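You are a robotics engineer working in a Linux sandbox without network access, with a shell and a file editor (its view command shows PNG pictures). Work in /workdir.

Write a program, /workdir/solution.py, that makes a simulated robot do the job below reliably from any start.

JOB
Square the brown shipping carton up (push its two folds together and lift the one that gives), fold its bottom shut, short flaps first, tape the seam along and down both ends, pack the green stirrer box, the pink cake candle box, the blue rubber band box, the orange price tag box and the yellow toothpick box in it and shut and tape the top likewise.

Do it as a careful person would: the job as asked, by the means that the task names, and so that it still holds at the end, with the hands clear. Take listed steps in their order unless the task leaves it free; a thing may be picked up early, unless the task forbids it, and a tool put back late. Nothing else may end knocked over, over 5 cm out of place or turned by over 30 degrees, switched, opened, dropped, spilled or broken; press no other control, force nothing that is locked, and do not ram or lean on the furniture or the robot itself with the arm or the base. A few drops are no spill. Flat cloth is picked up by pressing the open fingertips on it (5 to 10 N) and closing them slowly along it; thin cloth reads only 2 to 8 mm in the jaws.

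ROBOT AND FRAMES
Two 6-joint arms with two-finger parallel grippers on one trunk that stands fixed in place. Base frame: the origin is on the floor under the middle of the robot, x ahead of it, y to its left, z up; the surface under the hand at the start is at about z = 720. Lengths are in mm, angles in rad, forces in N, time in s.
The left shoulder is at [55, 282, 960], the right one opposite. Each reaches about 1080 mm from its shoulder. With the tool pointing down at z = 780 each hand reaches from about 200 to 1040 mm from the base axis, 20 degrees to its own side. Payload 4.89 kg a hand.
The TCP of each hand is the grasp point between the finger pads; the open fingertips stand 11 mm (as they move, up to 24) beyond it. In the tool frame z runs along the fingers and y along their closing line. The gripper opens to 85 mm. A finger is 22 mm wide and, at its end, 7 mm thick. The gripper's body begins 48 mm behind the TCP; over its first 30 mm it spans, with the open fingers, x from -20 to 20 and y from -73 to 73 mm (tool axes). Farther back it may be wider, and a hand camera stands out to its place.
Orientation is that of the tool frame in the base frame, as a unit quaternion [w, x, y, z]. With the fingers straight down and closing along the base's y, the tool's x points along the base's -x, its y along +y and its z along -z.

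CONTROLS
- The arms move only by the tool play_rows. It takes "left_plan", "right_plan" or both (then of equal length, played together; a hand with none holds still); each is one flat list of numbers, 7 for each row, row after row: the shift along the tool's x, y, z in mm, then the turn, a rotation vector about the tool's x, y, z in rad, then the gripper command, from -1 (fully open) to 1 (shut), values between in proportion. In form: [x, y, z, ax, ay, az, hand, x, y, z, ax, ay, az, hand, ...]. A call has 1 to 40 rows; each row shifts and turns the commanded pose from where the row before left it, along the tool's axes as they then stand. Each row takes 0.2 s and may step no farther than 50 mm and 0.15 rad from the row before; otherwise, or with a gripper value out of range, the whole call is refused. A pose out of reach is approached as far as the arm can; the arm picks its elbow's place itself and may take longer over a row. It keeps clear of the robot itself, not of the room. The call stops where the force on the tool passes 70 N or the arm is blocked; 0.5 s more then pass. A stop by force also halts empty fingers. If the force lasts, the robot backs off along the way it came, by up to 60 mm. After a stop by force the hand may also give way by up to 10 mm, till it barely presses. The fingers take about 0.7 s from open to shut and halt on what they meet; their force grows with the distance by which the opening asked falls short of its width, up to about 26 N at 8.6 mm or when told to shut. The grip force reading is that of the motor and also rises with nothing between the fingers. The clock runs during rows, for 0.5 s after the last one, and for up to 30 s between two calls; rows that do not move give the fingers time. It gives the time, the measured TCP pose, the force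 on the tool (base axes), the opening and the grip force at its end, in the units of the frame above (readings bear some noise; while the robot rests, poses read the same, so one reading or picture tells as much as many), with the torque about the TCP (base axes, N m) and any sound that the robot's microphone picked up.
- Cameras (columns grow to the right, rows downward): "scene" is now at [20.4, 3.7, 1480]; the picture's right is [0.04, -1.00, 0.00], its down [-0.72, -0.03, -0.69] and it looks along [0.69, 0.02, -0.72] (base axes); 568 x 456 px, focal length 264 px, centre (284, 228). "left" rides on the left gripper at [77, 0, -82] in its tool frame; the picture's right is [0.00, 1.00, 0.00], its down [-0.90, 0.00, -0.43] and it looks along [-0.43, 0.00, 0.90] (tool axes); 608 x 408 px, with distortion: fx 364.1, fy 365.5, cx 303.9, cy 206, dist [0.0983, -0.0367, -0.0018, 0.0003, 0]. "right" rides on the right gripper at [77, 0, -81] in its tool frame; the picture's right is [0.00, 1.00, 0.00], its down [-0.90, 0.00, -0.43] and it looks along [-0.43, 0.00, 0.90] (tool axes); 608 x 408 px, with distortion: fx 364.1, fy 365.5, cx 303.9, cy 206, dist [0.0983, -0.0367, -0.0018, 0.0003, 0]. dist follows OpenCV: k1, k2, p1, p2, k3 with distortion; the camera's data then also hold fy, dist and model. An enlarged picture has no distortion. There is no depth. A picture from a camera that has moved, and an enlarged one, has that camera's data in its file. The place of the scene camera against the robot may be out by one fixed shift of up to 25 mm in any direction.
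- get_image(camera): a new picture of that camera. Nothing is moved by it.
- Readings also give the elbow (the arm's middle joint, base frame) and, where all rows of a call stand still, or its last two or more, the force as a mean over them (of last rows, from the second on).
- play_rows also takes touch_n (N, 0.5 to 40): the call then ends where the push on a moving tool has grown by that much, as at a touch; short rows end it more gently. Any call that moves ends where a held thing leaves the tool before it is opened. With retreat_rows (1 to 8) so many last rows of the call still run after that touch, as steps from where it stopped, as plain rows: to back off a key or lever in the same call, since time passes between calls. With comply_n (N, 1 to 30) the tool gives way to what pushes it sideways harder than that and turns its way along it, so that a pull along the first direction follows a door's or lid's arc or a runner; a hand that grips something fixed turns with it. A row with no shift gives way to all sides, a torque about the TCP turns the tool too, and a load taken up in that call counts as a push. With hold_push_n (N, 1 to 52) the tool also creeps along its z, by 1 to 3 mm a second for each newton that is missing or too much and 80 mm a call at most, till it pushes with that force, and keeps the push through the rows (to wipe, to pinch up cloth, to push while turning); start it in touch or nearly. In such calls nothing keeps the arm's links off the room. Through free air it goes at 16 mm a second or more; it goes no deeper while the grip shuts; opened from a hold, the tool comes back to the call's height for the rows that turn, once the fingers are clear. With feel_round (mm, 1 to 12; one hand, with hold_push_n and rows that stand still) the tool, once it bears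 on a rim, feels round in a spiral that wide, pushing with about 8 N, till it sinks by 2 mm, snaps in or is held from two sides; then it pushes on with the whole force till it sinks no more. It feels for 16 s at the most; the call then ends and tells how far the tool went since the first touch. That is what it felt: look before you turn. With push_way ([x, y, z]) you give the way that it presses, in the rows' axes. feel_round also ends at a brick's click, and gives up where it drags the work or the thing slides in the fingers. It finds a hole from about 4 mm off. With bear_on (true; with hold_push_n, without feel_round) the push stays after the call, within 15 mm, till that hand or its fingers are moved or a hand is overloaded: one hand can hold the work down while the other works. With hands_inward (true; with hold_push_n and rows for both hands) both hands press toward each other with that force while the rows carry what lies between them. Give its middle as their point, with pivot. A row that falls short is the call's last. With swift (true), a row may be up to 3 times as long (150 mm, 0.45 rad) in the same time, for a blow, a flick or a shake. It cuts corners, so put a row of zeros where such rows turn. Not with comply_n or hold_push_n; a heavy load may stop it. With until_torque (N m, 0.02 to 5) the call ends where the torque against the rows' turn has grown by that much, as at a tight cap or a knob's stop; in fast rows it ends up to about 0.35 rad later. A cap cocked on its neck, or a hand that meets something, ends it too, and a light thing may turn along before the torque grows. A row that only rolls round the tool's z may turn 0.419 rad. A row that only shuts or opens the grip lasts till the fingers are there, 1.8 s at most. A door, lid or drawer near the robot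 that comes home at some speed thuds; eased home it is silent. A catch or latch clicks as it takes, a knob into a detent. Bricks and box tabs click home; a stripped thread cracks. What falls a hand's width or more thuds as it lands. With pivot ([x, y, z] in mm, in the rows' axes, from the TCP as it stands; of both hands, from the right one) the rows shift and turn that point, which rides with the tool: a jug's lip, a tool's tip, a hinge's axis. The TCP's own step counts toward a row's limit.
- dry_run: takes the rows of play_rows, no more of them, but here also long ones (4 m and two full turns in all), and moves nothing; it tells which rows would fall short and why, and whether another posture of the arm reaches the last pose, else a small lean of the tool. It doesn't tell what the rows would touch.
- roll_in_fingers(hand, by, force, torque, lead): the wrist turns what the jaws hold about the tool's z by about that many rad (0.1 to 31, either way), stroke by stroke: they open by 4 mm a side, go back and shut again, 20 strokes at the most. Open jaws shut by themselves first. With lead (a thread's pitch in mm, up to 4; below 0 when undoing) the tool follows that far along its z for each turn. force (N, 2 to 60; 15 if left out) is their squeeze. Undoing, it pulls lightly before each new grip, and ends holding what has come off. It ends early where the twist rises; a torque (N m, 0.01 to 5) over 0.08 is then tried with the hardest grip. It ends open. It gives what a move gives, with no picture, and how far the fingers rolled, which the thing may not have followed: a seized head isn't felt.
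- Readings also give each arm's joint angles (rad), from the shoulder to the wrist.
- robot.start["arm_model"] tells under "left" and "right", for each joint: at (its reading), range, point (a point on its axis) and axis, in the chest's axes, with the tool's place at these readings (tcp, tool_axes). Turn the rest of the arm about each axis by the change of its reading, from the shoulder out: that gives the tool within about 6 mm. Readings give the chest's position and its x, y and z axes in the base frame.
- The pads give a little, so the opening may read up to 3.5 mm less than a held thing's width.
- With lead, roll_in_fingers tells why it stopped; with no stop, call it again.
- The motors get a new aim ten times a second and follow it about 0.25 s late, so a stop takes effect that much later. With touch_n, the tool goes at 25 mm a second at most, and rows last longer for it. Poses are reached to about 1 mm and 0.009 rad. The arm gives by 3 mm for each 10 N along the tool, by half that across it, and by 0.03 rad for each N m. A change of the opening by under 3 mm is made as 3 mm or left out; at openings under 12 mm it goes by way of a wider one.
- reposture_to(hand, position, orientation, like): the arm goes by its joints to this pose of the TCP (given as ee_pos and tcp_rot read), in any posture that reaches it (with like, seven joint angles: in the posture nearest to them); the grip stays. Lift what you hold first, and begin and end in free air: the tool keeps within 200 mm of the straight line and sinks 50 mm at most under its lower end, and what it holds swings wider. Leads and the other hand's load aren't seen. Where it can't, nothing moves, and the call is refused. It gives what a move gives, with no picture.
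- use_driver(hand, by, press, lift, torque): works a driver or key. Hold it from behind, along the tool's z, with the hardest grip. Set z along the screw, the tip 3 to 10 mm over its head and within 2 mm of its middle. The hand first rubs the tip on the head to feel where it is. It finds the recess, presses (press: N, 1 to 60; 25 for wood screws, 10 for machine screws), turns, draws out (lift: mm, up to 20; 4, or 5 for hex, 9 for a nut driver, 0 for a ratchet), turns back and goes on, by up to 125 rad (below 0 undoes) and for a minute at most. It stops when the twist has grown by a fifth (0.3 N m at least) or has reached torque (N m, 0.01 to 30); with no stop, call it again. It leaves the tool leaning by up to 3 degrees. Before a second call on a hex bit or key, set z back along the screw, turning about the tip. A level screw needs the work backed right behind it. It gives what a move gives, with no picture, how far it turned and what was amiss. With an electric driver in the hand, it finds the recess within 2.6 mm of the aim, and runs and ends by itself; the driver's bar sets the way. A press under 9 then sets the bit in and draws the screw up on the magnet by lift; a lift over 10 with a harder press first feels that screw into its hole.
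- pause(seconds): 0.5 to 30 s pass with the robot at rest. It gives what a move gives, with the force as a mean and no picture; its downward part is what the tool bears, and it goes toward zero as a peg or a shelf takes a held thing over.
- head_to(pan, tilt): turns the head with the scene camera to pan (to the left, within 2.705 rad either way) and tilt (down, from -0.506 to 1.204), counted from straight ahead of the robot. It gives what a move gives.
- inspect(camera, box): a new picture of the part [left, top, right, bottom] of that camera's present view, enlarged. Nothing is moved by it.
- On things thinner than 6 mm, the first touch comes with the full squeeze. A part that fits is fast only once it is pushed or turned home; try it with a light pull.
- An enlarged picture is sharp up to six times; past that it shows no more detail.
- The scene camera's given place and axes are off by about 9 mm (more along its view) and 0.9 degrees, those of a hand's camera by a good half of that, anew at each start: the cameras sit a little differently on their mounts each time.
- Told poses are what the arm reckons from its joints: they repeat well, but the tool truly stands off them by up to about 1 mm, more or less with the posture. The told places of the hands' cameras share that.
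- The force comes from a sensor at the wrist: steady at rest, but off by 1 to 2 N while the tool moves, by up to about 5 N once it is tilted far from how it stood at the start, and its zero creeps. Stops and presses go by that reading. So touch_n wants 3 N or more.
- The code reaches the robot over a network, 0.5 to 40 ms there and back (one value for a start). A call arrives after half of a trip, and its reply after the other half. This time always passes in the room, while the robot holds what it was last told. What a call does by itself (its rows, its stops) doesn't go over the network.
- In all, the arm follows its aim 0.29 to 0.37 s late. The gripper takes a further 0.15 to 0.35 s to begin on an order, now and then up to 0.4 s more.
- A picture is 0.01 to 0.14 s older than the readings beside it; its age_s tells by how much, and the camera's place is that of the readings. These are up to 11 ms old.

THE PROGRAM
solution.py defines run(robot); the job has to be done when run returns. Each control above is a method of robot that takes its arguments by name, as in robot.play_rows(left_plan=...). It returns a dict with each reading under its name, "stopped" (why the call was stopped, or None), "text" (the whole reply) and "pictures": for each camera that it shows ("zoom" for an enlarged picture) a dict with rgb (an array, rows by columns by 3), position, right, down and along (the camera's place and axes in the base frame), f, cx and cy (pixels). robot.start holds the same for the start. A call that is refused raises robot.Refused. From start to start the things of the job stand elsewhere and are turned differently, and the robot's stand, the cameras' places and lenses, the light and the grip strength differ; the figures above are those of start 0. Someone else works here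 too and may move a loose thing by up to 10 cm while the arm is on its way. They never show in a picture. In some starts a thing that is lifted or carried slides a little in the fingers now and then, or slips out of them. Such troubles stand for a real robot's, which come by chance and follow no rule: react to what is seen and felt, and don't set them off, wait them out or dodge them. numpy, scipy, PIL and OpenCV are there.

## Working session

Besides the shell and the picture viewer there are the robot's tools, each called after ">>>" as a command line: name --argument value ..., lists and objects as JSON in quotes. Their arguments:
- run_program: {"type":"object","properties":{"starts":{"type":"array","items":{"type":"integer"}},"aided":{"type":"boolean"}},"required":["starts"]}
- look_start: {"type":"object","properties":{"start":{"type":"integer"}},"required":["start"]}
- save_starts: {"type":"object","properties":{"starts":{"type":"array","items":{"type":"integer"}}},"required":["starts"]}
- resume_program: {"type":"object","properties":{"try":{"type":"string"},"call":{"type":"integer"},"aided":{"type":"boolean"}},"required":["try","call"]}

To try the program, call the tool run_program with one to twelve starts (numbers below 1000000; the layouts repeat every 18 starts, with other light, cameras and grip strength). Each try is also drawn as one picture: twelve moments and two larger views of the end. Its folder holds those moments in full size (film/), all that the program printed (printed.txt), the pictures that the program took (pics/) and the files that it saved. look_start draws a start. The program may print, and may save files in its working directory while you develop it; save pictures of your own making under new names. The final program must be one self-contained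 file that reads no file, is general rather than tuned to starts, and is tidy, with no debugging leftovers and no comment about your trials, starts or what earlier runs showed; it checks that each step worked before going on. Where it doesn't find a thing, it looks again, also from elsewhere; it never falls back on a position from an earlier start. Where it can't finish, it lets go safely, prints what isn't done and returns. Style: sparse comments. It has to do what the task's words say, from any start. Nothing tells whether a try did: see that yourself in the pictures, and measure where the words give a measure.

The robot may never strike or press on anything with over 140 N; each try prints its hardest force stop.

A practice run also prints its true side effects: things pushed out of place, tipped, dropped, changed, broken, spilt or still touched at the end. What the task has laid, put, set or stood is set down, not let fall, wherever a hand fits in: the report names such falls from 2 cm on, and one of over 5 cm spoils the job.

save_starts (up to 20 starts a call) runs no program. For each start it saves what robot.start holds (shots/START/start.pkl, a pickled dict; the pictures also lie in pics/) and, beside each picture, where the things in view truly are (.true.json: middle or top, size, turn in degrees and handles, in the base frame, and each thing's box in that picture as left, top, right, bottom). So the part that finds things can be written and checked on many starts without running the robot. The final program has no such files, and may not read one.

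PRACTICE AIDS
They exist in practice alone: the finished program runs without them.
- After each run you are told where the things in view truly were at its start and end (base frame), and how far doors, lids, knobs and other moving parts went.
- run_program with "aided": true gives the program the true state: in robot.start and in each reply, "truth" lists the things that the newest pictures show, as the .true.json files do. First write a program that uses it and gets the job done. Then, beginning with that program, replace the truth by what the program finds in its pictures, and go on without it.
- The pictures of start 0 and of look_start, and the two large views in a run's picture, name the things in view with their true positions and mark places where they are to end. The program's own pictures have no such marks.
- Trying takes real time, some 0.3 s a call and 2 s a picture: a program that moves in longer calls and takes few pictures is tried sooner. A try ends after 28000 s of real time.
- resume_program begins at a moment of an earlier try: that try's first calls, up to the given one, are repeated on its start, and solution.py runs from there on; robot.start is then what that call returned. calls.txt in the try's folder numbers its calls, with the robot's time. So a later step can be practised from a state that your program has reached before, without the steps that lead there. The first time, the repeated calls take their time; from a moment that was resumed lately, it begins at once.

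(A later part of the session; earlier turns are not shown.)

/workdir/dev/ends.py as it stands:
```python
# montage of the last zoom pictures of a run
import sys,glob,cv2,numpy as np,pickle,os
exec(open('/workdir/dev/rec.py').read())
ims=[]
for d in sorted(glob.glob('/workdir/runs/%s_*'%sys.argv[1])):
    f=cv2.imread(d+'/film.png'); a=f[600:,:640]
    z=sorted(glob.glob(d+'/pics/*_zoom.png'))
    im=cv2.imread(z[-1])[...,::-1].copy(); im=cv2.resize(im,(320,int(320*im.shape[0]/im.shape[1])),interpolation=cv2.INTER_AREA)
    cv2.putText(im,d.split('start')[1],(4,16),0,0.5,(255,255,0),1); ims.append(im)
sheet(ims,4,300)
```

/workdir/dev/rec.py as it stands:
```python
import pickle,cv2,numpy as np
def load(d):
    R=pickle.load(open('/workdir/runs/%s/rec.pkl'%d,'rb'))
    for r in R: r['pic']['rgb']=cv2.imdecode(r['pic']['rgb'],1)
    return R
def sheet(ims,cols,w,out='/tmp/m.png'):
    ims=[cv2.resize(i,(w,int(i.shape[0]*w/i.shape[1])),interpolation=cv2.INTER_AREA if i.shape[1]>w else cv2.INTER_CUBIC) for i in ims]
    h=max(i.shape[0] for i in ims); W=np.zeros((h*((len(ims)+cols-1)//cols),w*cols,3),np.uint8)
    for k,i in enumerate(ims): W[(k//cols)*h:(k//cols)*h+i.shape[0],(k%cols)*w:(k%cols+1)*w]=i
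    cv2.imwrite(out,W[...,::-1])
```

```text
truly, parts that move: brown shipping carton right bottom flap turns from 90 (shut) to 0 (open) degrees: -0 at the start, -0 to 91.6 on the way, 89.7 at the end; brown shipping carton back bottom flap turns from 90 (shut) to 0 (open) degrees: 0 at the start, 0 to 90.4 on the way, 90 at the end; brown shipping carton back wall turns from 90 (shut) to 0 (open) degrees: 178 at the start, 45 to 178 on the way, 92.7 at the end; brown shipping carton back top flap turns from 90 (shut) to 0 (open) degrees: 0 at the start, -95.7 to 90.3 on the way, 90.2 at the end; brown shipping carton left bottom flap turns from 90 (shut) to 0 (open) degrees: 0 at the start, 0 to 91.5 on the way, 89.7 at the end; brown shipping carton left wall turns from 90 (shut) to 0 (open) degrees: 2 at the start, 2 to 135 on the way, 87.3 at the end; brown shipping carton front bottom flap turns from 90 (shut) to 0 (open) degrees: 0 at the start, 0 to 90.3 on the way, 90 at the end; brown shipping carton left top flap turns from 90 (shut) to 0 (open) degrees: 0 at the start, 0 to 90 on the way, 90 at the end
The carton is packed, shut and taped.

start 9058: the program ran to its end; ended at 605 s after 389 calls; force stops 0; side effects: none; picture: runs/072_start9058/film.png
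truly, at the start (base frame, mm): brown shipping carton middle [849.0, -99.0, 722.0], turned -93.0 degrees; green stirrer box middle [709.0, 123.0, 747.0], turned -94.0 degrees; brown shipping carton inside top [805.0, -96.0, 793.0], turned -93.0 degrees; pink cake candle box middle [794.0, 120.0, 745.0], turned -88.0 degrees; blue rubber band box middle [828.0, -400.0, 749.0], turned -95.0 degrees; orange price tag box middle [875.0, 71.0, 746.0], turned -115.0 degrees; yellow toothpick box middle [739.0, -396.0, 747.0], turned -89.0 degrees; long goods board middle [834.0, 118.0, 730.0], turned -92.0 degrees; brown shipping carton left bottom flap middle [769.0, -59.0, 728.0], turned to 0.0 degrees (shut 90.0, open 0.0); brown shipping carton front bottom flap middle [763.0, -94.0, 722.0], turned to 0.0 degrees (shut 90.0, open 0.0); brown shipping carton right bottom flap middle [756.0, -269.0, 724.0], turned to -0.0 degrees (shut 90.0, open 0.0); brown shipping carton back bottom flap middle [754.0, -234.0, 731.0], turned to 0.0 degrees (shut 90.0, open 0.0); short goods board middle [787.0, -398.0, 726.0], turned -92.0 degrees; brown shipping carton left wall middle [851.0, -64.0, 728.0], turned to 2.0 degrees (shut 90.0, open 0.0)
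truly, at the end (base frame, mm): brown shipping carton middle [750.0, -46.0, 772.0], turned -3.0 degrees; green stirrer box middle [799.0, -118.0, 742.0], turned -93.0 degrees; brown shipping carton front top flap middle [748.0, -81.0, 823.0], turned to 90.3 degrees (shut 90.0, open 0.0); long goods board middle [834.0, 118.0, 730.0], turned -92.0 degrees; red tape gun middle [854.0, -588.0, 749.0], turned -7.0 degrees; brown shipping carton left top flap middle [679.0, -112.0, 819.0], turned to 90.0 degrees (shut 90.0, open 0.0); brown shipping carton right top flap middle [821.0, -123.0, 819.0], turned to 90.0 degrees (shut 90.0, open 0.0); brown shipping carton back top flap middle [751.0, -154.0, 823.0], turned to 90.2 degrees (shut 90.0, open 0.0); brown shipping carton front bottom flap middle [748.0, -81.0, 722.0], turned to 90.0 degrees (shut 90.0, open 0.0); rubber ball middle [959.0, 114.0, 754.0], turned -92.0 degrees; brown shipping carton left wall middle [643.0, -112.0, 772.0], turned to 87.3 degrees (shut 90.0, open 0.0); brown shipping carton right wall middle [857.0, -123.0, 772.0], turned to 87.3 degrees (shut 90.0, open 0.0); short goods board middle [787.0, -398.0, 726.0], turned -92.0 degrees; brown shipping carton left bottom flap middle [679.0, -112.0, 725.0], turned to 89.7 degrees (shut 90.0, open 0.0); brown shipping carton back wall middle [749.0, -189.0, 772.0], turned to 92.7 degrees (shut 90.0, open 0.0)
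truly, parts that move: brown shipping carton left bottom flap turns from 90 (shut) to 0 (open) degrees: 0 at the start, 0 to 92.4 on the way, 89.7 at the end; brown shipping carton front bottom flap turns from 90 (shut) to 0 (open) degrees: 0 at the start, 0 to 90.3 on the way, 90 at the end; brown shipping carton right bottom flap turns from 90 (shut) to 0 (open) degrees: -0 at the start, -0 to 91.9 on the way, 89.7 at the end; brown shipping carton back bottom flap turns from 90 (shut) to 0 (open) degrees: 0 at the start, 0 to 90.4 on the way, 90 at the end; brown shipping carton left wall turns from 90 (shut) to 0 (open) degrees: 2 at the start, 2 to 134.7 on the way, 87.3 at the end; brown shipping carton back wall turns from 90 (shut) to 0 (open) degrees: 178 at the start, 45.3 to 178 on the way, 92.7 at the end; brown shipping carton back top flap turns from 90 (shut) to 0 (open) degrees: 0 at the start, -96.4 to 90.3 on the way, 90.2 at the end; brown shipping carton front top flap turns from 90 (shut) to 0 (open) degrees: 0 at the start, -95.6 to 90.3 on the way, 90.3 at the end
The carton is packed, shut and taped.

start 9077: the program ran to its end; ended at 641 s after 405 calls; force stops 0; side effects: none; picture: runs/072_start9077/film.png
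truly, at the start (base frame, mm): brown shipping carton middle [754.0, 24.0, 722.0], turned -88.0 degrees; green stirrer box middle [675.0, 222.0, 747.0], turned -92.0 degrees; brown shipping carton inside top [710.0, 22.0, 793.0], turned -88.0 degrees; pink cake candle box middle [760.0, 222.0, 745.0], turned -86.0 degrees; blue rubber band box middle [753.0, -305.0, 749.0], turned -96.0 degrees; orange price tag box middle [842.0, 222.0, 746.0], turned -93.0 degrees; yellow toothpick box middle [663.0, -301.0, 747.0], turned -90.0 degrees; short goods board middle [711.0, -303.0, 726.0], turned -93.0 degrees; brown shipping carton back bottom flap middle [672.0, -119.0, 731.0], turned to 0.0 degrees (shut 90.0, open 0.0); brown shipping carton back wall middle [759.0, -116.0, 731.0], turned to 178.0 degrees (shut 90.0, open 0.0); brown shipping carton back top flap middle [845.0, -113.0, 731.0], turned to 0.0 degrees (shut 90.0, open 0.0); brown shipping carton front bottom flap middle [668.0, 21.0, 722.0], turned to 0.0 degrees (shut 90.0, open 0.0); long goods board middle [800.0, 222.0, 730.0], turned -90.0 degrees; red tape gun middle [810.0, -473.0, 749.0], turned 10.0 degrees; brown shipping carton left bottom flap middle [671.0, 56.0, 728.0], turned to 0.0 degrees (shut 90.0, open 0.0); brown shipping carton left wall middle [753.0, 59.0, 728.0], turned to 2.0 degrees (shut 90.0, open 0.0)
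truly, at the end (base frame, mm): brown shipping carton middle [707.0, 20.0, 772.0], turned -5.0 degrees; brown shipping carton front top flap middle [704.0, -15.0, 823.0], turned to 90.3 degrees (shut 90.0, open 0.0); red tape gun middle [817.0, -490.0, 749.0], turned -6.0 degrees; brown shipping carton left top flap middle [633.0, -43.0, 819.0], turned to 90.0 degrees (shut 90.0, open 0.0); long goods board middle [800.0, 222.0, 730.0], turned -90.0 degrees; brown shipping carton right top flap middle [775.0, -60.0, 819.0], turned to 90.0 degrees (shut 90.0, open 0.0); brown shipping carton back top flap middle [704.0, -88.0, 823.0], turned to 90.2 degrees (shut 90.0, open 0.0); brown shipping carton front bottom flap middle [704.0, -15.0, 722.0], turned to 90.0 degrees (shut 90.0, open 0.0); brown shipping carton left wall middle [597.0, -42.0, 772.0], turned to 87.3 degrees (shut 90.0, open 0.0); brown shipping carton right wall middle [810.0, -62.0, 772.0], turned to 87.3 degrees (shut 90.0, open 0.0); rubber ball middle [925.0, 222.0, 754.0], turned -90.0 degrees; short goods board middle [711.0, -303.0, 726.0], turned -93.0 degrees; brown shipping carton back wall middle [700.0, -123.0, 772.0], turned to 92.7 degrees (shut 90.0, open 0.0)
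truly, parts that move: brown shipping carton back bottom flap turns from 90 (shut) to 0 (open) degrees: 0 at the start, 0 to 90.4 on the way, 90 at the end; brown shipping carton back wall turns from 90 (shut) to 0 (open) degrees: 178 at the start, 45.6 to 178 on the way, 92.7 at the end; brown shipping carton back top flap turns from 90 (shut) to 0 (open) degrees: 0 at the start, -93.6 to 90.3 on the way, 90.2 at the end; brown shipping carton front bottom flap turns from 90 (shut) to 0 (open) degrees: 0 at the start, 0 to 90.3 on the way, 90 at the end; brown shipping carton left bottom flap turns from 90 (shut) to 0 (open) degrees: 0 at the start, 0 to 91.3 on the way, 89.7 at the end; brown shipping carton left wall turns from 90 (shut) to 0 (open) degrees: 2 at the start, 2 to 134.4 on the way, 87.3 at the end; brown shipping carton right bottom flap turns from 90 (shut) to 0 (open) degrees: -0 at the start, -0 to 91.5 on the way, 89.7 at the end; brown shipping carton left top flap turns from 90 (shut) to 0 (open) degrees: 0 at the start, 0 to 90 on the way, 90 at the end
The carton is packed, shut and taped.

start 9096: the program ran to its end; ended at 590 s after 389 calls; force stops 0; side effects: none; picture: runs/072_start9096/film.png
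truly, at the start (base frame, mm): brown shipping carton middle [703.0, -7.0, 722.0], turned -96.0 degrees; green stirrer box middle [615.0, 234.0, 747.0], turned 109.0 degrees; brown shipping carton inside top [659.0, -2.0, 793.0], turned -96.0 degrees; pink cake candle box middle [697.0, 256.0, 745.0], turned -86.0 degrees; blue rubber band box middle [747.0, -319.0, 749.0], turned -90.0 degrees; orange price tag box middle [774.0, 188.0, 746.0], turned 87.0 degrees; yellow toothpick box middle [657.0, -324.0, 747.0], turned -84.0 degrees; long goods board middle [752.0, 211.0, 730.0], turned -86.0 degrees; rubber ball middle [877.0, 219.0, 754.0], turned -86.0 degrees; short goods board middle [705.0, -321.0, 726.0], turned -87.0 degrees; red tape gun middle [760.0, -473.0, 749.0], turned 10.0 degrees; brown shipping carton right top flap middle [765.0, -190.0, 724.0], turned to -0.0 degrees (shut 90.0, open 0.0); brown shipping carton right wall middle [683.0, -181.0, 724.0], turned to 2.0 degrees (shut 90.0, open 0.0); brown shipping carton left wall middle [707.0, 28.0, 728.0], turned to 2.0 degrees (shut 90.0, open 0.0); brown shipping carton back top flap middle [773.0, -156.0, 731.0], turned to 0.0 degrees (shut 90.0, open 0.0); brown shipping carton back wall middle [687.0, -146.0, 731.0], turned to 178.0 degrees (shut 90.0, open 0.0)
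truly, at the end (base frame, mm): brown shipping carton middle [692.0, 11.0, 772.0], turned -3.0 degrees; green stirrer box middle [738.0, -63.0, 742.0], turned 86.0 degrees; brown shipping carton front top flap middle [690.0, -25.0, 823.0], turned to 90.3 degrees (shut 90.0, open 0.0); long goods board middle [752.0, 211.0, 730.0], turned -86.0 degrees; red tape gun middle [766.0, -487.0, 749.0], turned -6.0 degrees; brown shipping carton left top flap middle [620.0, -55.0, 819.0], turned to 90.0 degrees (shut 90.0, open 0.0); brown shipping carton right top flap middle [762.0, -67.0, 819.0], turned to 90.0 degrees (shut 90.0, open 0.0); rubber ball middle [877.0, 219.0, 754.0], turned -86.0 degrees; brown shipping carton back top flap middle [693.0, -97.0, 823.0], turned to 90.2 degrees (shut 90.0, open 0.0); short goods board middle [705.0, -321.0, 726.0], turned -87.0 degrees; brown shipping carton left wall middle [585.0, -55.0, 772.0], turned to 87.3 degrees (shut 90.0, open 0.0); brown shipping carton right wall middle [798.0, -67.0, 772.0], turned to 87.3 degrees (shut 90.0, open 0.0); brown shipping carton left bottom flap middle [620.0, -55.0, 725.0], turned to 89.7 degrees (shut 90.0, open 0.0); brown shipping carton back wall middle [690.0, -133.0, 772.0], turned to 92.7 degrees (shut 90.0, open 0.0); shipping carton leaflet middle [996.0, -116.0, 853.0], turned -85.0 degrees
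truly, parts that move: brown shipping carton right top flap turns from 90 (shut) to 0 (open) degrees: -0 at the start, -0 to 91.4 on the way, 90 at the end; brown shipping carton right wall turns from 90 (shut) to 0 (open) degrees: 2 at the start, 2 to 134.5 on the way, 87.3 at the end; brown shipping carton left wall turns from 90 (shut) to 0 (open) degrees: 2 at the start, 2 to 134.5 on the way, 87.3 at the end; brown shipping carton back top flap turns from 90 (shut) to 0 (open) degrees: 0 at the start, -95.2 to 90.3 on the way, 90.2 at the end; brown shipping carton back wall turns from 90 (shut) to 0 (open) degrees: 178 at the start, 45.5 to 178 on the way, 92.7 at the end; brown shipping carton right bottom flap turns from 90 (shut) to 0 (open) degrees: -0 at the start, -0 to 91.6 on the way, 89.7 at the end; brown shipping carton left bottom flap turns from 90 (shut) to 0 (open) degrees: 0 at the start, 0 to 93.5 on the way, 89.7 at the end; brown shipping carton back bottom flap turns from 90 (shut) to 0 (open) degrees: 0 at the start, 0 to 90.4 on the way, 90 at the end
The carton is packed, shut and taped.

start 9115: the program ran to its end; ended at 601 s after 385 calls; force stops 0; side effects: none; picture: runs/072_start9115/film.png
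truly, at the start (base frame, mm): brown shipping carton middle [780.0, 2.0, 722.0], turned -90.0 degrees; green stirrer box middle [668.0, 237.0, 747.0], turned -95.0 degrees; brown shipping carton inside top [735.0, 2.0, 793.0], turned -90.0 degrees; pink cake candle box middle [753.0, 232.0, 745.0], turned -89.0 degrees; blue rubber band box middle [789.0, -304.0, 749.0], turned -86.0 degrees; orange price tag box middle [826.0, 173.0, 746.0], turned 111.0 degrees; yellow toothpick box middle [699.0, -315.0, 747.0], turned -80.0 degrees; brown shipping carton right bottom flap middle [698.0, -173.0, 724.0], turned to -0.0 degrees (shut 90.0, open 0.0); brown shipping carton back bottom flap middle [694.0, -138.0, 731.0], turned to 0.0 degrees (shut 90.0, open 0.0); short goods board middle [747.0, -309.0, 726.0], turned -83.0 degrees; brown shipping carton back wall middle [780.0, -138.0, 731.0], turned to 178.0 degrees (shut 90.0, open 0.0); brown shipping carton front bottom flap middle [694.0, 2.0, 722.0], turned to 0.0 degrees (shut 90.0, open 0.0); brown shipping carton left bottom flap middle [698.0, 37.0, 728.0], turned to 0.0 degrees (shut 90.0, open 0.0); long goods board middle [793.0, 229.0, 730.0], turned -93.0 degrees; brown shipping carton back top flap middle [866.0, -138.0, 731.0], turned to 0.0 degrees (shut 90.0, open 0.0); red tape gun middle [803.0, -489.0, 749.0], turned 9.0 degrees
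truly, at the end (base frame, mm): brown shipping carton middle [705.0, 21.0, 772.0], turned -4.0 degrees; brown shipping carton front top flap middle [702.0, -15.0, 823.0], turned to 90.3 degrees (shut 90.0, open 0.0); red tape gun middle [809.0, -506.0, 749.0], turned -6.0 degrees; brown shipping carton left top flap middle [632.0, -45.0, 819.0], turned to 90.0 degrees (shut 90.0, open 0.0); long goods board middle [793.0, 229.0, 730.0], turned -93.0 degrees; brown shipping carton right top flap middle [774.0, -57.0, 819.0], turned to 90.0 degrees (shut 90.0, open 0.0); brown shipping carton back top flap middle [704.0, -87.0, 823.0], turned to 90.2 degrees (shut 90.0, open 0.0); brown shipping carton front bottom flap middle [702.0, -15.0, 722.0], turned to 90.0 degrees (shut 90.0, open 0.0); brown shipping carton left wall middle [596.0, -44.0, 772.0], turned to 87.3 degrees (shut 90.0, open 0.0); brown shipping carton right wall middle [810.0, -59.0, 772.0], turned to 87.3 degrees (shut 90.0, open 0.0); rubber ball middle [918.0, 222.0, 754.0], turned -93.0 degrees; short goods board middle [747.0, -309.0, 726.0], turned -83.0 degrees; brown shipping carton left bottom flap middle [632.0, -45.0, 725.0], turned to 89.7 degrees (shut 90.0, open 0.0); brown shipping carton back wall middle [701.0, -123.0, 772.0], turned to 92.7 degrees (shut 90.0, open 0.0)
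truly, parts that move: brown shipping carton right bottom flap turns from 90 (shut) to 0 (open) degrees: -0 at the start, -0 to 90.8 on the way, 89.7 at the end; brown shipping carton back bottom flap turns from 90 (shut) to 0 (open) degrees: 0 at the start, 0 to 90.4 on the way, 90 at the end; brown shipping carton back wall turns from 90 (shut) to 0 (open) degrees: 178 at the start, 45.1 to 178 on the way, 92.7 at the end; brown shipping carton front bottom flap turns from 90 (shut) to 0 (open) degrees: 0 at the start, 0 to 90.3 on the way, 90 at the end; brown shipping carton left bottom flap turns from 90 (shut) to 0 (open) degrees: 0 at the start, 0 to 91.1 on the way, 89.7 at the end; brown shipping carton back top flap turns from 90 (shut) to 0 (open) degrees: 0 at the start, -95.7 to 90.3 on the way, 90.2 at the end; brown shipping carton left wall turns from 90 (shut) to 0 (open) degrees: 2 at the start, 2 to 134.9 on the way, 87.3 at the end; brown shipping carton right wall turns from 90 (shut) to 0 (open) degrees: 2 at the start, 2 to 134.9 on the way, 87.3 at the end
The carton is packed, shut and taped.

start 9134: the program ran to its end; ended at 609 s after 383 calls; force stops 0; side effects: none; picture: runs/072_start9134/film.png
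truly, at the start (base frame, mm): brown shipping carton middle [812.0, -48.0, 722.0], turned -99.0 degrees; green stirrer box middle [661.0, 172.0, 747.0], turned -95.0 degrees; brown shipping carton inside top [768.0, -40.0, 793.0], turned -99.0 degrees; pink cake candle box middle [745.0, 168.0, 745.0], turned -89.0 degrees; blue rubber band box middle [816.0, -357.0, 749.0], turned -97.0 degrees; orange price tag box middle [826.0, 216.0, 746.0], turned 113.0 degrees; yellow toothpick box middle [726.0, -352.0, 747.0], turned -91.0 degrees; brown shipping carton right bottom flap middle [703.0, -207.0, 724.0], turned to -0.0 degrees (shut 90.0, open 0.0); brown shipping carton back bottom flap middle [704.0, -172.0, 731.0], turned to 0.0 degrees (shut 90.0, open 0.0); short goods board middle [774.0, -355.0, 726.0], turned -94.0 degrees; brown shipping carton right wall middle [784.0, -221.0, 724.0], turned to 2.0 degrees (shut 90.0, open 0.0); brown shipping carton back wall middle [789.0, -186.0, 731.0], turned to 178.0 degrees (shut 90.0, open 0.0); long goods board middle [785.0, 166.0, 730.0], turned -93.0 degrees; brown shipping carton front bottom flap middle [726.0, -34.0, 722.0], turned to 0.0 degrees (shut 90.0, open 0.0); brown shipping carton back top flap middle [875.0, -199.0, 731.0], turned to 0.0 degrees (shut 90.0, open 0.0); brown shipping carton left bottom flap middle [736.0, 0.0, 728.0], turned to 0.0 degrees (shut 90.0, open 0.0)
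truly, at the end (base frame, mm): brown shipping carton middle [707.0, -32.0, 772.0], turned -3.0 degrees; brown shipping carton front top flap middle [705.0, -68.0, 823.0], turned to 90.3 degrees (shut 90.0, open 0.0); red tape gun middle [796.0, -531.0, 749.0], turned -7.0 degrees; long goods board middle [785.0, 166.0, 730.0], turned -93.0 degrees; brown shipping carton left top flap middle [635.0, -99.0, 819.0], turned to 90.0 degrees (shut 90.0, open 0.0); brown shipping carton right top flap middle [778.0, -109.0, 819.0], turned to 90.0 degrees (shut 90.0, open 0.0); brown shipping carton back top flap middle [708.0, -140.0, 823.0], turned to 90.2 degrees (shut 90.0, open 0.0); brown shipping carton front bottom flap middle [705.0, -68.0, 722.0], turned to 90.0 degrees (shut 90.0, open 0.0); rubber ball middle [910.0, 160.0, 754.0], turned -93.0 degrees; brown shipping carton left wall middle [600.0, -99.0, 772.0], turned to 87.3 degrees (shut 90.0, open 0.0); short goods board middle [774.0, -355.0, 726.0], turned -94.0 degrees; brown shipping carton right wall middle [813.0, -109.0, 772.0], turned to 87.3 degrees (shut 90.0, open 0.0); brown shipping carton left bottom flap middle [635.0, -99.0, 725.0], turned to 89.7 degrees (shut 90.0, open 0.0); brown shipping carton back wall middle [706.0, -176.0, 772.0], turned to 92.7 degrees (shut 90.0, open 0.0)
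truly, parts that move: brown shipping carton right bottom flap turns from 90 (shut) to 0 (open) degrees: -0 at the start, -0 to 92.5 on the way, 89.7 at the end; brown shipping carton back bottom flap turns from 90 (shut) to 0 (open) degrees: 0 at the start, 0 to 90.4 on the way, 90 at the end; brown shipping carton right wall turns from 90 (shut) to 0 (open) degrees: 2 at the start, 2 to 134.4 on the way, 87.3 at the end; brown shipping carton back wall turns from 90 (shut) to 0 (open) degrees: 178 at the start, 45.6 to 178 on the way, 92.7 at the end; brown shipping carton front bottom flap turns from 90 (shut) to 0 (open) degrees: 0 at the start, 0 to 90.3 on the way, 90 at the end; brown shipping carton back top flap turns from 90 (shut) to 0 (open) degrees: 0 at the start, -98.4 to 90.3 on the way, 90.2 at the end; brown shipping carton left bottom flap turns from 90 (shut) to 0 (open) degrees: 0 at the start, 0 to 93.8 on the way, 89.7 at the end; brown shipping carton left wall turns from 90 (shut) to 0 (open) degrees: 2 at the start, 2 to 134.4 on the way, 87.3 at the end
The carton is packed, shut and taped.

start 9153: the program ran to its end; ended at 575 s after 370 calls; force stops 0; side effects: none; picture: runs/072_start9153/film.png
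truly, at the start (base frame, mm): brown shipping carton middle [774.0, 13.0, 722.0], turned -83.0 degrees; green stirrer box middle [713.0, 224.0, 747.0], turned -96.0 degrees; brown shipping carton inside top [730.0, 7.0, 793.0], turned -83.0 degrees; pink cake candle box middle [810.0, 222.0, 745.0], turned -86.0 degrees; blue rubber band box middle [827.0, -320.0, 749.0], turned -97.0 degrees; orange price tag box middle [897.0, 172.0, 746.0], turned 52.0 degrees; yellow toothpick box middle [737.0, -314.0, 747.0], turned -91.0 degrees; short goods board middle [785.0, -317.0, 726.0], turned -94.0 degrees; brown shipping carton right bottom flap middle [715.0, -171.0, 724.0], turned to -0.0 degrees (shut 90.0, open 0.0); brown shipping carton back bottom flap middle [706.0, -137.0, 731.0], turned to 0.0 degrees (shut 90.0, open 0.0); brown shipping carton back wall middle [792.0, -126.0, 731.0], turned to 178.0 degrees (shut 90.0, open 0.0); long goods board middle [850.0, 222.0, 730.0], turned -90.0 degrees; brown shipping carton back top flap middle [878.0, -115.0, 731.0], turned to 0.0 degrees (shut 90.0, open 0.0); red tape gun middle [860.0, -490.0, 749.0], turned 15.0 degrees; brown shipping carton left bottom flap middle [688.0, 37.0, 728.0], turned to 0.0 degrees (shut 90.0, open 0.0); brown shipping carton front bottom flap middle [689.0, 2.0, 722.0], turned to 0.0 degrees (shut 90.0, open 0.0)
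truly, at the end (base frame, mm): brown shipping carton middle [753.0, 17.0, 772.0], turned -3.0 degrees; brown shipping carton front top flap middle [751.0, -19.0, 823.0], turned to 90.3 degrees (shut 90.0, open 0.0); red tape gun middle [865.0, -506.0, 749.0], turned -1.0 degrees; long goods board middle [850.0, 222.0, 730.0], turned -90.0 degrees; brown shipping carton left top flap middle [682.0, -50.0, 819.0], turned to 90.0 degrees (shut 90.0, open 0.0); brown shipping carton right top flap middle [824.0, -60.0, 819.0], turned to 90.0 degrees (shut 90.0, open 0.0); brown shipping carton back top flap middle [754.0, -91.0, 823.0], turned to 90.2 degrees (shut 90.0, open 0.0); brown shipping carton front bottom flap middle [751.0, -19.0, 722.0], turned to 90.0 degrees (shut 90.0, open 0.0); brown shipping carton left wall middle [646.0, -50.0, 772.0], turned to 87.3 degrees (shut 90.0, open 0.0); brown shipping carton right wall middle [859.0, -61.0, 772.0], turned to 87.3 degrees (shut 90.0, open 0.0); short goods board middle [785.0, -317.0, 726.0], turned -94.0 degrees; rubber ball middle [975.0, 222.0, 754.0], turned -90.0 degrees; brown shipping carton left bottom flap middle [682.0, -50.0, 725.0], turned to 89.7 degrees (shut 90.0, open 0.0); brown shipping carton back wall middle [752.0, -127.0, 772.0], turned to 92.7 degrees (shut 90.0, open 0.0)
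truly, parts that move: brown shipping carton right bottom flap turns from 90 (shut) to 0 (open) degrees: -0 at the start, -0 to 92.6 on the way, 89.7 at the end; brown shipping carton back bottom flap turns from 90 (shut) to 0 (open) degrees: 0 at the start, 0 to 90.4 on the way, 90 at the end; brown shipping carton back wall turns from 90 (shut) to 0 (open) degrees: 178 at the start, 45.2 to 178 on the way, 92.7 at the end; brown shipping carton back top flap turns from 90 (shut) to 0 (open) degrees: 0 at the start, -94.9 to 90.3 on the way, 90.2 at the end; brown shipping carton left bottom flap turns from 90 (shut) to 0 (open) degrees: 0 at the start, 0 to 93.2 on the way, 89.7 at the end; brown shipping carton front bottom flap turns from 90 (shut) to 0 (open) degrees: 0 at the start, 0 to 90.3 on the way, 90 at the end; brown shipping carton left wall turns from 90 (shut) to 0 (open) degrees: 2 at the start, 2 to 134.8 on the way, 87.3 at the end; brown shipping carton left top flap turns from 90 (shut) to 0 (open) degrees: 0 at the start, 0 to 90.4 on the way, 90 at the end
The carton is packed, shut and taped.

start 9172: the program ran to its end; ended at 588 s after 377 calls; force stops 0; side effects: none; picture: runs/072_start9172/film.png
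truly, at the start (base frame, mm): brown shipping carton middle [731.0, 14.0, 722.0], turned -99.0 degrees; green stirrer box middle [626.0, 227.0, 747.0], turned -93.0 degrees; brown shipping carton inside top [687.0, 21.0, 793.0], turned -99.0 degrees; pink cake candle box middle [711.0, 225.0, 745.0], turned -87.0 degrees; blue rubber band box middle [735.0, -312.0, 749.0], turned -92.0 degrees; orange price tag box middle [793.0, 223.0, 746.0], turned -94.0 degrees; yellow toothpick box middle [645.0, -313.0, 747.0], turned -86.0 degrees; brown shipping carton back bottom flap middle [624.0, -111.0, 731.0], turned to 0.0 degrees (shut 90.0, open 0.0); brown shipping carton back wall middle [709.0, -124.0, 731.0], turned to 178.0 degrees (shut 90.0, open 0.0); long goods board middle [751.0, 224.0, 730.0], turned -91.0 degrees; short goods board middle [693.0, -313.0, 726.0], turned -89.0 degrees; brown shipping carton back top flap middle [794.0, -138.0, 731.0], turned to 0.0 degrees (shut 90.0, open 0.0); brown shipping carton front bottom flap middle [645.0, 28.0, 722.0], turned to 0.0 degrees (shut 90.0, open 0.0); rubber ball middle [876.0, 221.0, 754.0], turned -91.0 degrees; brown shipping carton left bottom flap middle [655.0, 62.0, 728.0], turned to 0.0 degrees (shut 90.0, open 0.0); brown shipping carton left wall middle [736.0, 49.0, 728.0], turned to 2.0 degrees (shut 90.0, open 0.0)
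truly, at the end (base frame, mm): brown shipping carton middle [696.0, 16.0, 772.0], turned -5.0 degrees; brown shipping carton front top flap middle [693.0, -19.0, 823.0], turned to 90.3 degrees (shut 90.0, open 0.0); red tape gun middle [774.0, -506.0, 749.0], turned -4.0 degrees; long goods board middle [751.0, 224.0, 730.0], turned -91.0 degrees; brown shipping carton left top flap middle [622.0, -48.0, 819.0], turned to 90.0 degrees (shut 90.0, open 0.0); brown shipping carton right top flap middle [764.0, -63.0, 819.0], turned to 90.0 degrees (shut 90.0, open 0.0); brown shipping carton back top flap middle [693.0, -92.0, 823.0], turned to 90.2 degrees (shut 90.0, open 0.0); rubber ball middle [876.0, 221.0, 754.0], turned -91.0 degrees; brown shipping carton left wall middle [587.0, -47.0, 772.0], turned to 87.3 degrees (shut 90.0, open 0.0); brown shipping carton right wall middle [800.0, -65.0, 772.0], turned to 87.3 degrees (shut 90.0, open 0.0); short goods board middle [693.0, -313.0, 726.0], turned -89.0 degrees; brown shipping carton back wall middle [690.0, -127.0, 772.0], turned to 92.7 degrees (shut 90.0, open 0.0)
truly, parts that move: brown shipping carton back bottom flap turns from 90 (shut) to 0 (open) degrees: 0 at the start, 0 to 90.4 on the way, 90 at the end; brown shipping carton back wall turns from 90 (shut) to 0 (open) degrees: 178 at the start, 45 to 178 on the way, 92.7 at the end; brown shipping carton back top flap turns from 90 (shut) to 0 (open) degrees: 0 at the start, -94.9 to 90.3 on the way, 90.2 at the end; brown shipping carton front bottom flap turns from 90 (shut) to 0 (open) degrees: 0 at the start, 0 to 90.3 on the way, 90 at the end; brown shipping carton left bottom flap turns from 90 (shut) to 0 (open) degrees: 0 at the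 start, 0 to 91.5 on the way, 89.7 at the end; brown shipping carton left wall turns from 90 (shut) to 0 (open) degrees: 2 at the start, 2 to 135 on the way, 87.3 at the end; brown shipping carton right bottom flap turns from 90 (shut) to 0 (open) degrees: -0 at the start, -0 to 91.9 on the way, 89.7 at the end; brown shipping carton left top flap turns from 90 (shut) to 0 (open) degrees: 0 at the start, 0 to 91.1 on the way, 90 at the end
The carton is packed, shut and taped.

start 9191: the program ran to its end; ended at 604 s after 373 calls; force stops 0; side effects: none; picture: runs/072_start9191/film.png
truly, at the start (base frame, mm): brown shipping carton middle [780.0, 2.0, 722.0], turned -90.0 degrees; green stirrer box middle [672.0, 233.0, 747.0], turned -99.0 degrees; brown shipping carton inside top [735.0, 2.0, 793.0], turned -90.0 degrees; pink cake candle box middle [756.0, 223.0, 745.0], turned -93.0 degrees; blue rubber band box middle [810.0, -313.0, 749.0], turned -100.0 degrees; orange price tag box middle [861.0, 296.0, 744.0], turned -93.0 degrees; yellow toothpick box middle [721.0, -302.0, 747.0], turned -94.0 degrees; short goods board middle [768.0, -308.0, 726.0], turned -97.0 degrees; brown shipping carton right bottom flap middle [698.0, -173.0, 724.0], turned to -0.0 degrees (shut 90.0, open 0.0); brown shipping carton back bottom flap middle [694.0, -138.0, 731.0], turned to 0.0 degrees (shut 90.0, open 0.0); brown shipping carton right wall middle [780.0, -173.0, 724.0], turned to 2.0 degrees (shut 90.0, open 0.0); brown shipping carton back wall middle [780.0, -138.0, 731.0], turned to 178.0 degrees (shut 90.0, open 0.0); red tape gun middle [808.0, -478.0, 749.0], turned 11.0 degrees; brown shipping carton right top flap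 middle [862.0, -173.0, 724.0], turned to -0.0 degrees (shut 90.0, open 0.0); long goods board middle [796.0, 218.0, 730.0], turned -97.0 degrees; brown shipping carton back top flap middle [866.0, -138.0, 731.0], turned to 0.0 degrees (shut 90.0, open 0.0)
truly, at the end (base frame, mm): brown shipping carton middle [706.0, 18.0, 772.0], turned -4.0 degrees; brown shipping carton front top flap middle [703.0, -18.0, 823.0], turned to 90.3 degrees (shut 90.0, open 0.0); red tape gun middle [815.0, -492.0, 749.0], turned -4.0 degrees; long goods board middle [796.0, 218.0, 730.0], turned -97.0 degrees; brown shipping carton left top flap middle [633.0, -48.0, 819.0], turned to 90.0 degrees (shut 90.0, open 0.0); brown shipping carton right top flap middle [775.0, -60.0, 819.0], turned to 90.0 degrees (shut 90.0, open 0.0); brown shipping carton back top flap middle [705.0, -90.0, 823.0], turned to 90.2 degrees (shut 90.0, open 0.0); brown shipping carton front bottom flap middle [703.0, -18.0, 722.0], turned to 90.0 degrees (shut 90.0, open 0.0); brown shipping carton left wall middle [598.0, -48.0, 772.0], turned to 87.3 degrees (shut 90.0, open 0.0); rubber ball middle [920.0, 204.0, 754.0], turned -97.0 degrees; short goods board middle [768.0, -308.0, 726.0], turned -97.0 degrees; brown shipping carton right wall middle [811.0, -61.0, 772.0], turned to 87.3 degrees (shut 90.0, open 0.0); brown shipping carton back wall middle [703.0, -126.0, 772.0], turned to 92.7 degrees (shut 90.0, open 0.0)
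truly, parts that move: brown shipping carton right bottom flap turns from 90 (shut) to 0 (open) degrees: -0 at the start, -0 to 92.1 on the way, 89.7 at the end; brown shipping carton back bottom flap turns from 90 (shut) to 0 (open) degrees: 0 at the start, 0 to 90.4 on the way, 90 at the end; brown shipping carton right wall turns from 90 (shut) to 0 (open) degrees: 2 at the start, 2 to 135 on the way, 87.3 at the end; brown shipping carton back wall turns from 90 (shut) to 0 (open) degrees: 178 at the start, 45 to 178 on the way, 92.7 at the end; brown shipping carton right top flap turns from 90 (shut) to 0 (open) degrees: -0 at the start, -0 to 92.1 on the way, 90 at the end; brown shipping carton back top flap turns from 90 (shut) to 0 (open) degrees: 0 at the start, -95.5 to 90.3 on the way, 90.2 at the end; brown shipping carton left bottom flap turns from 90 (shut) to 0 (open) degrees: 0 at the start, 0 to 93.7 on the way, 89.7 at the end; brown shipping carton left wall turns from 90 (shut) to 0 (open) degrees: 2 at the start, 2 to 135 on the way, 87.3 at the end
The carton is packed, shut and taped.

start 9210: the program ran to its end; ended at 637 s after 392 calls; force stops 0; side effects: none; picture: runs/072_start9210/film.png
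truly, at the start (base frame, mm): brown shipping carton middle [795.0, 8.0, 722.0], turned -72.0 degrees; green stirrer box middle [708.0, 220.0, 747.0], turned 69.0 degrees; brown shipping carton inside top [752.0, -5.0, 793.0], turned -72.0 degrees; pink cake candle box middle [810.0, 222.0, 745.0], turned -86.0 degrees; blue rubber band box middle [845.0, -316.0, 749.0], turned -91.0 degrees; orange price tag box middle [898.0, 199.0, 746.0], turned 126.0 degrees; yellow toothpick box middle [755.0, -320.0, 747.0], turned -85.0 degrees; brown shipping carton back bottom flap middle [755.0, -151.0, 731.0], turned to 0.0 degrees (shut 90.0, open 0.0); short goods board middle [803.0, -318.0, 726.0], turned -88.0 degrees; brown shipping carton back wall middle [837.0, -125.0, 731.0], turned to 178.0 degrees (shut 90.0, open 0.0); long goods board middle [850.0, 222.0, 730.0], turned -90.0 degrees; brown shipping carton left wall middle [784.0, 42.0, 728.0], turned to 2.0 degrees (shut 90.0, open 0.0); brown shipping carton left bottom flap middle [706.0, 17.0, 728.0], turned to 0.0 degrees (shut 90.0, open 0.0); brown shipping carton front bottom flap middle [713.0, -18.0, 722.0], turned to 0.0 degrees (shut 90.0, open 0.0); brown shipping carton back top flap middle [919.0, -99.0, 731.0], turned to 0.0 degrees (shut 90.0, open 0.0); brown shipping carton left top flap middle [863.0, 67.0, 728.0], turned to 0.0 degrees (shut 90.0, open 0.0)
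truly, at the end (base frame, mm): brown shipping carton middle [751.0, 13.0, 772.0], turned -3.0 degrees; brown shipping carton front top flap middle [749.0, -23.0, 823.0], turned to 90.3 degrees (shut 90.0, open 0.0); red tape gun middle [892.0, -500.0, 749.0], turned -2.0 degrees; brown shipping carton left top flap middle [680.0, -54.0, 819.0], turned to 90.0 degrees (shut 90.0, open 0.0); long goods board middle [850.0, 222.0, 730.0], turned -90.0 degrees; brown shipping carton right top flap middle [822.0, -64.0, 819.0], turned to 90.0 degrees (shut 90.0, open 0.0); brown shipping carton back top flap middle [752.0, -95.0, 823.0], turned to 90.2 degrees (shut 90.0, open 0.0); brown shipping carton front bottom flap middle [749.0, -23.0, 722.0], turned to 90.0 degrees (shut 90.0, open 0.0); brown shipping carton left wall middle [644.0, -54.0, 772.0], turned to 87.3 degrees (shut 90.0, open 0.0); short goods board middle [803.0, -318.0, 726.0], turned -88.0 degrees; brown shipping carton right wall middle [858.0, -64.0, 772.0], turned to 87.3 degrees (shut 90.0, open 0.0); rubber ball middle [975.0, 222.0, 754.0], turned -90.0 degrees; brown shipping carton left bottom flap middle [680.0, -54.0, 725.0], turned to 89.7 degrees (shut 90.0, open 0.0); brown shipping carton back wall middle [751.0, -131.0, 772.0], turned to 92.7 degrees (shut 90.0, open 0.0)
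truly, parts that move: brown shipping carton back bottom flap turns from 90 (shut) to 0 (open) degrees: 0 at the start, 0 to 90.4 on the way, 90 at the end; brown shipping carton back wall turns from 90 (shut) to 0 (open) degrees: 178 at the start, 45 to 178 on the way, 92.7 at the end; brown shipping carton left wall turns from 90 (shut) to 0 (open) degrees: 2 at the start, 2 to 135 on the way, 87.3 at the end; brown shipping carton left bottom flap turns from 90 (shut) to 0 (open) degrees: 0 at the start, 0 to 91.4 on the way, 89.7 at the end; brown shipping carton front bottom flap turns from 90 (shut) to 0 (open) degrees: 0 at the start, 0 to 90.3 on the way, 90 at the end; brown shipping carton back top flap turns from 90 (shut) to 0 (open) degrees: 0 at the start, -95.3 to 90.3 on the way, 90.2 at the end; brown shipping carton left top flap turns from 90 (shut) to 0 (open) degrees: 0 at the start, 0 to 90.2 on the way, 90 at the end; brown shipping carton right bottom flap turns from 90 (shut) to 0 (open) degrees: -0 at the start, -0 to 92.1 on the way, 89.7 at the end
The carton is packed, shut and taped.
```

```bash
cd /workdir; python3 dev/ends.py 072; python3 dev/ends2.py 072; python3 -c "
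from PIL import Image
for f in ('m','far','end','inside'):
    print(f, Image.open('/tmp/%s.png'%f).size)"; cat dev/ends2.py | head -40
```

```text
m (1200, 720)
far (1120, 561)
end (1360, 636)
inside (1280, 642)
# montages: far end (last left-hand picture), final film frame
import sys,glob,cv2,numpy as np
def mont(ims,cols,w,out):
    ims=[cv2.resize(i,(w,int(w*i.shape[0]/i.shape[1])),interpolation=cv2.INTER_AREA) for i in ims]
    h=max(i.shape[0] for i in ims); rows=[]
    ims=[np.pad(i,((0,h-i.shape[0]),(0,0),(0,0))) for i in ims]
    while len(ims)%cols: ims.append(np.zeros_like(ims[0]))
    cv2.imwrite(out,np.vstack([np.hstack(ims[i:i+cols]) for i in range(0,len(ims),cols)]))
far,end=[],[]
for d in sorted(glob.glob('/workdir/runs/%s_*'%sys.argv[1])):
    n=d.split('start')[1]
    im=cv2.imread(sorted(glob.glob(d+'/pics/*_left.png'))[-1]); cv2.putText(im,n,(4,30),0,1,(0,255,255),2); far.append(im)
    im=cv2.imread(sorted(glob.glob(d+'/film/*.png'))[-1]); cv2.putText(im,n,(4,30),0,1,(0,255,255),2); end.append(im)
mont(far,4,280,'/tmp/far.png'); mont(end,4,340,'/tmp/end.png')
inside=[]
for d in sorted(glob.glob('/workdir/runs/%s_*'%sys.argv[1])):
    names=sorted(glob.glob(d+'/pics/*.png'))
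    kinds=[p.split('_')[-1][:-4] for p in names]; nums=[int(p.split('/')[-1].split('_')[0]) for p in names]
    i=max(i for i in range(len(names)-1) if kinds[i]=='left' and kinds[i+1]=='right' and nums[i+1]==nums[i]+1)
    j=max(j for j in range(i) if kinds[j]!='zoom')
    im=cv2.imread(names[j]); cv2.putText(im,d.split('start')[1],(4,30),0,1,(0,255,255),2); inside.append(im)
mont(inside,4,320,'/tmp/inside.png')
```

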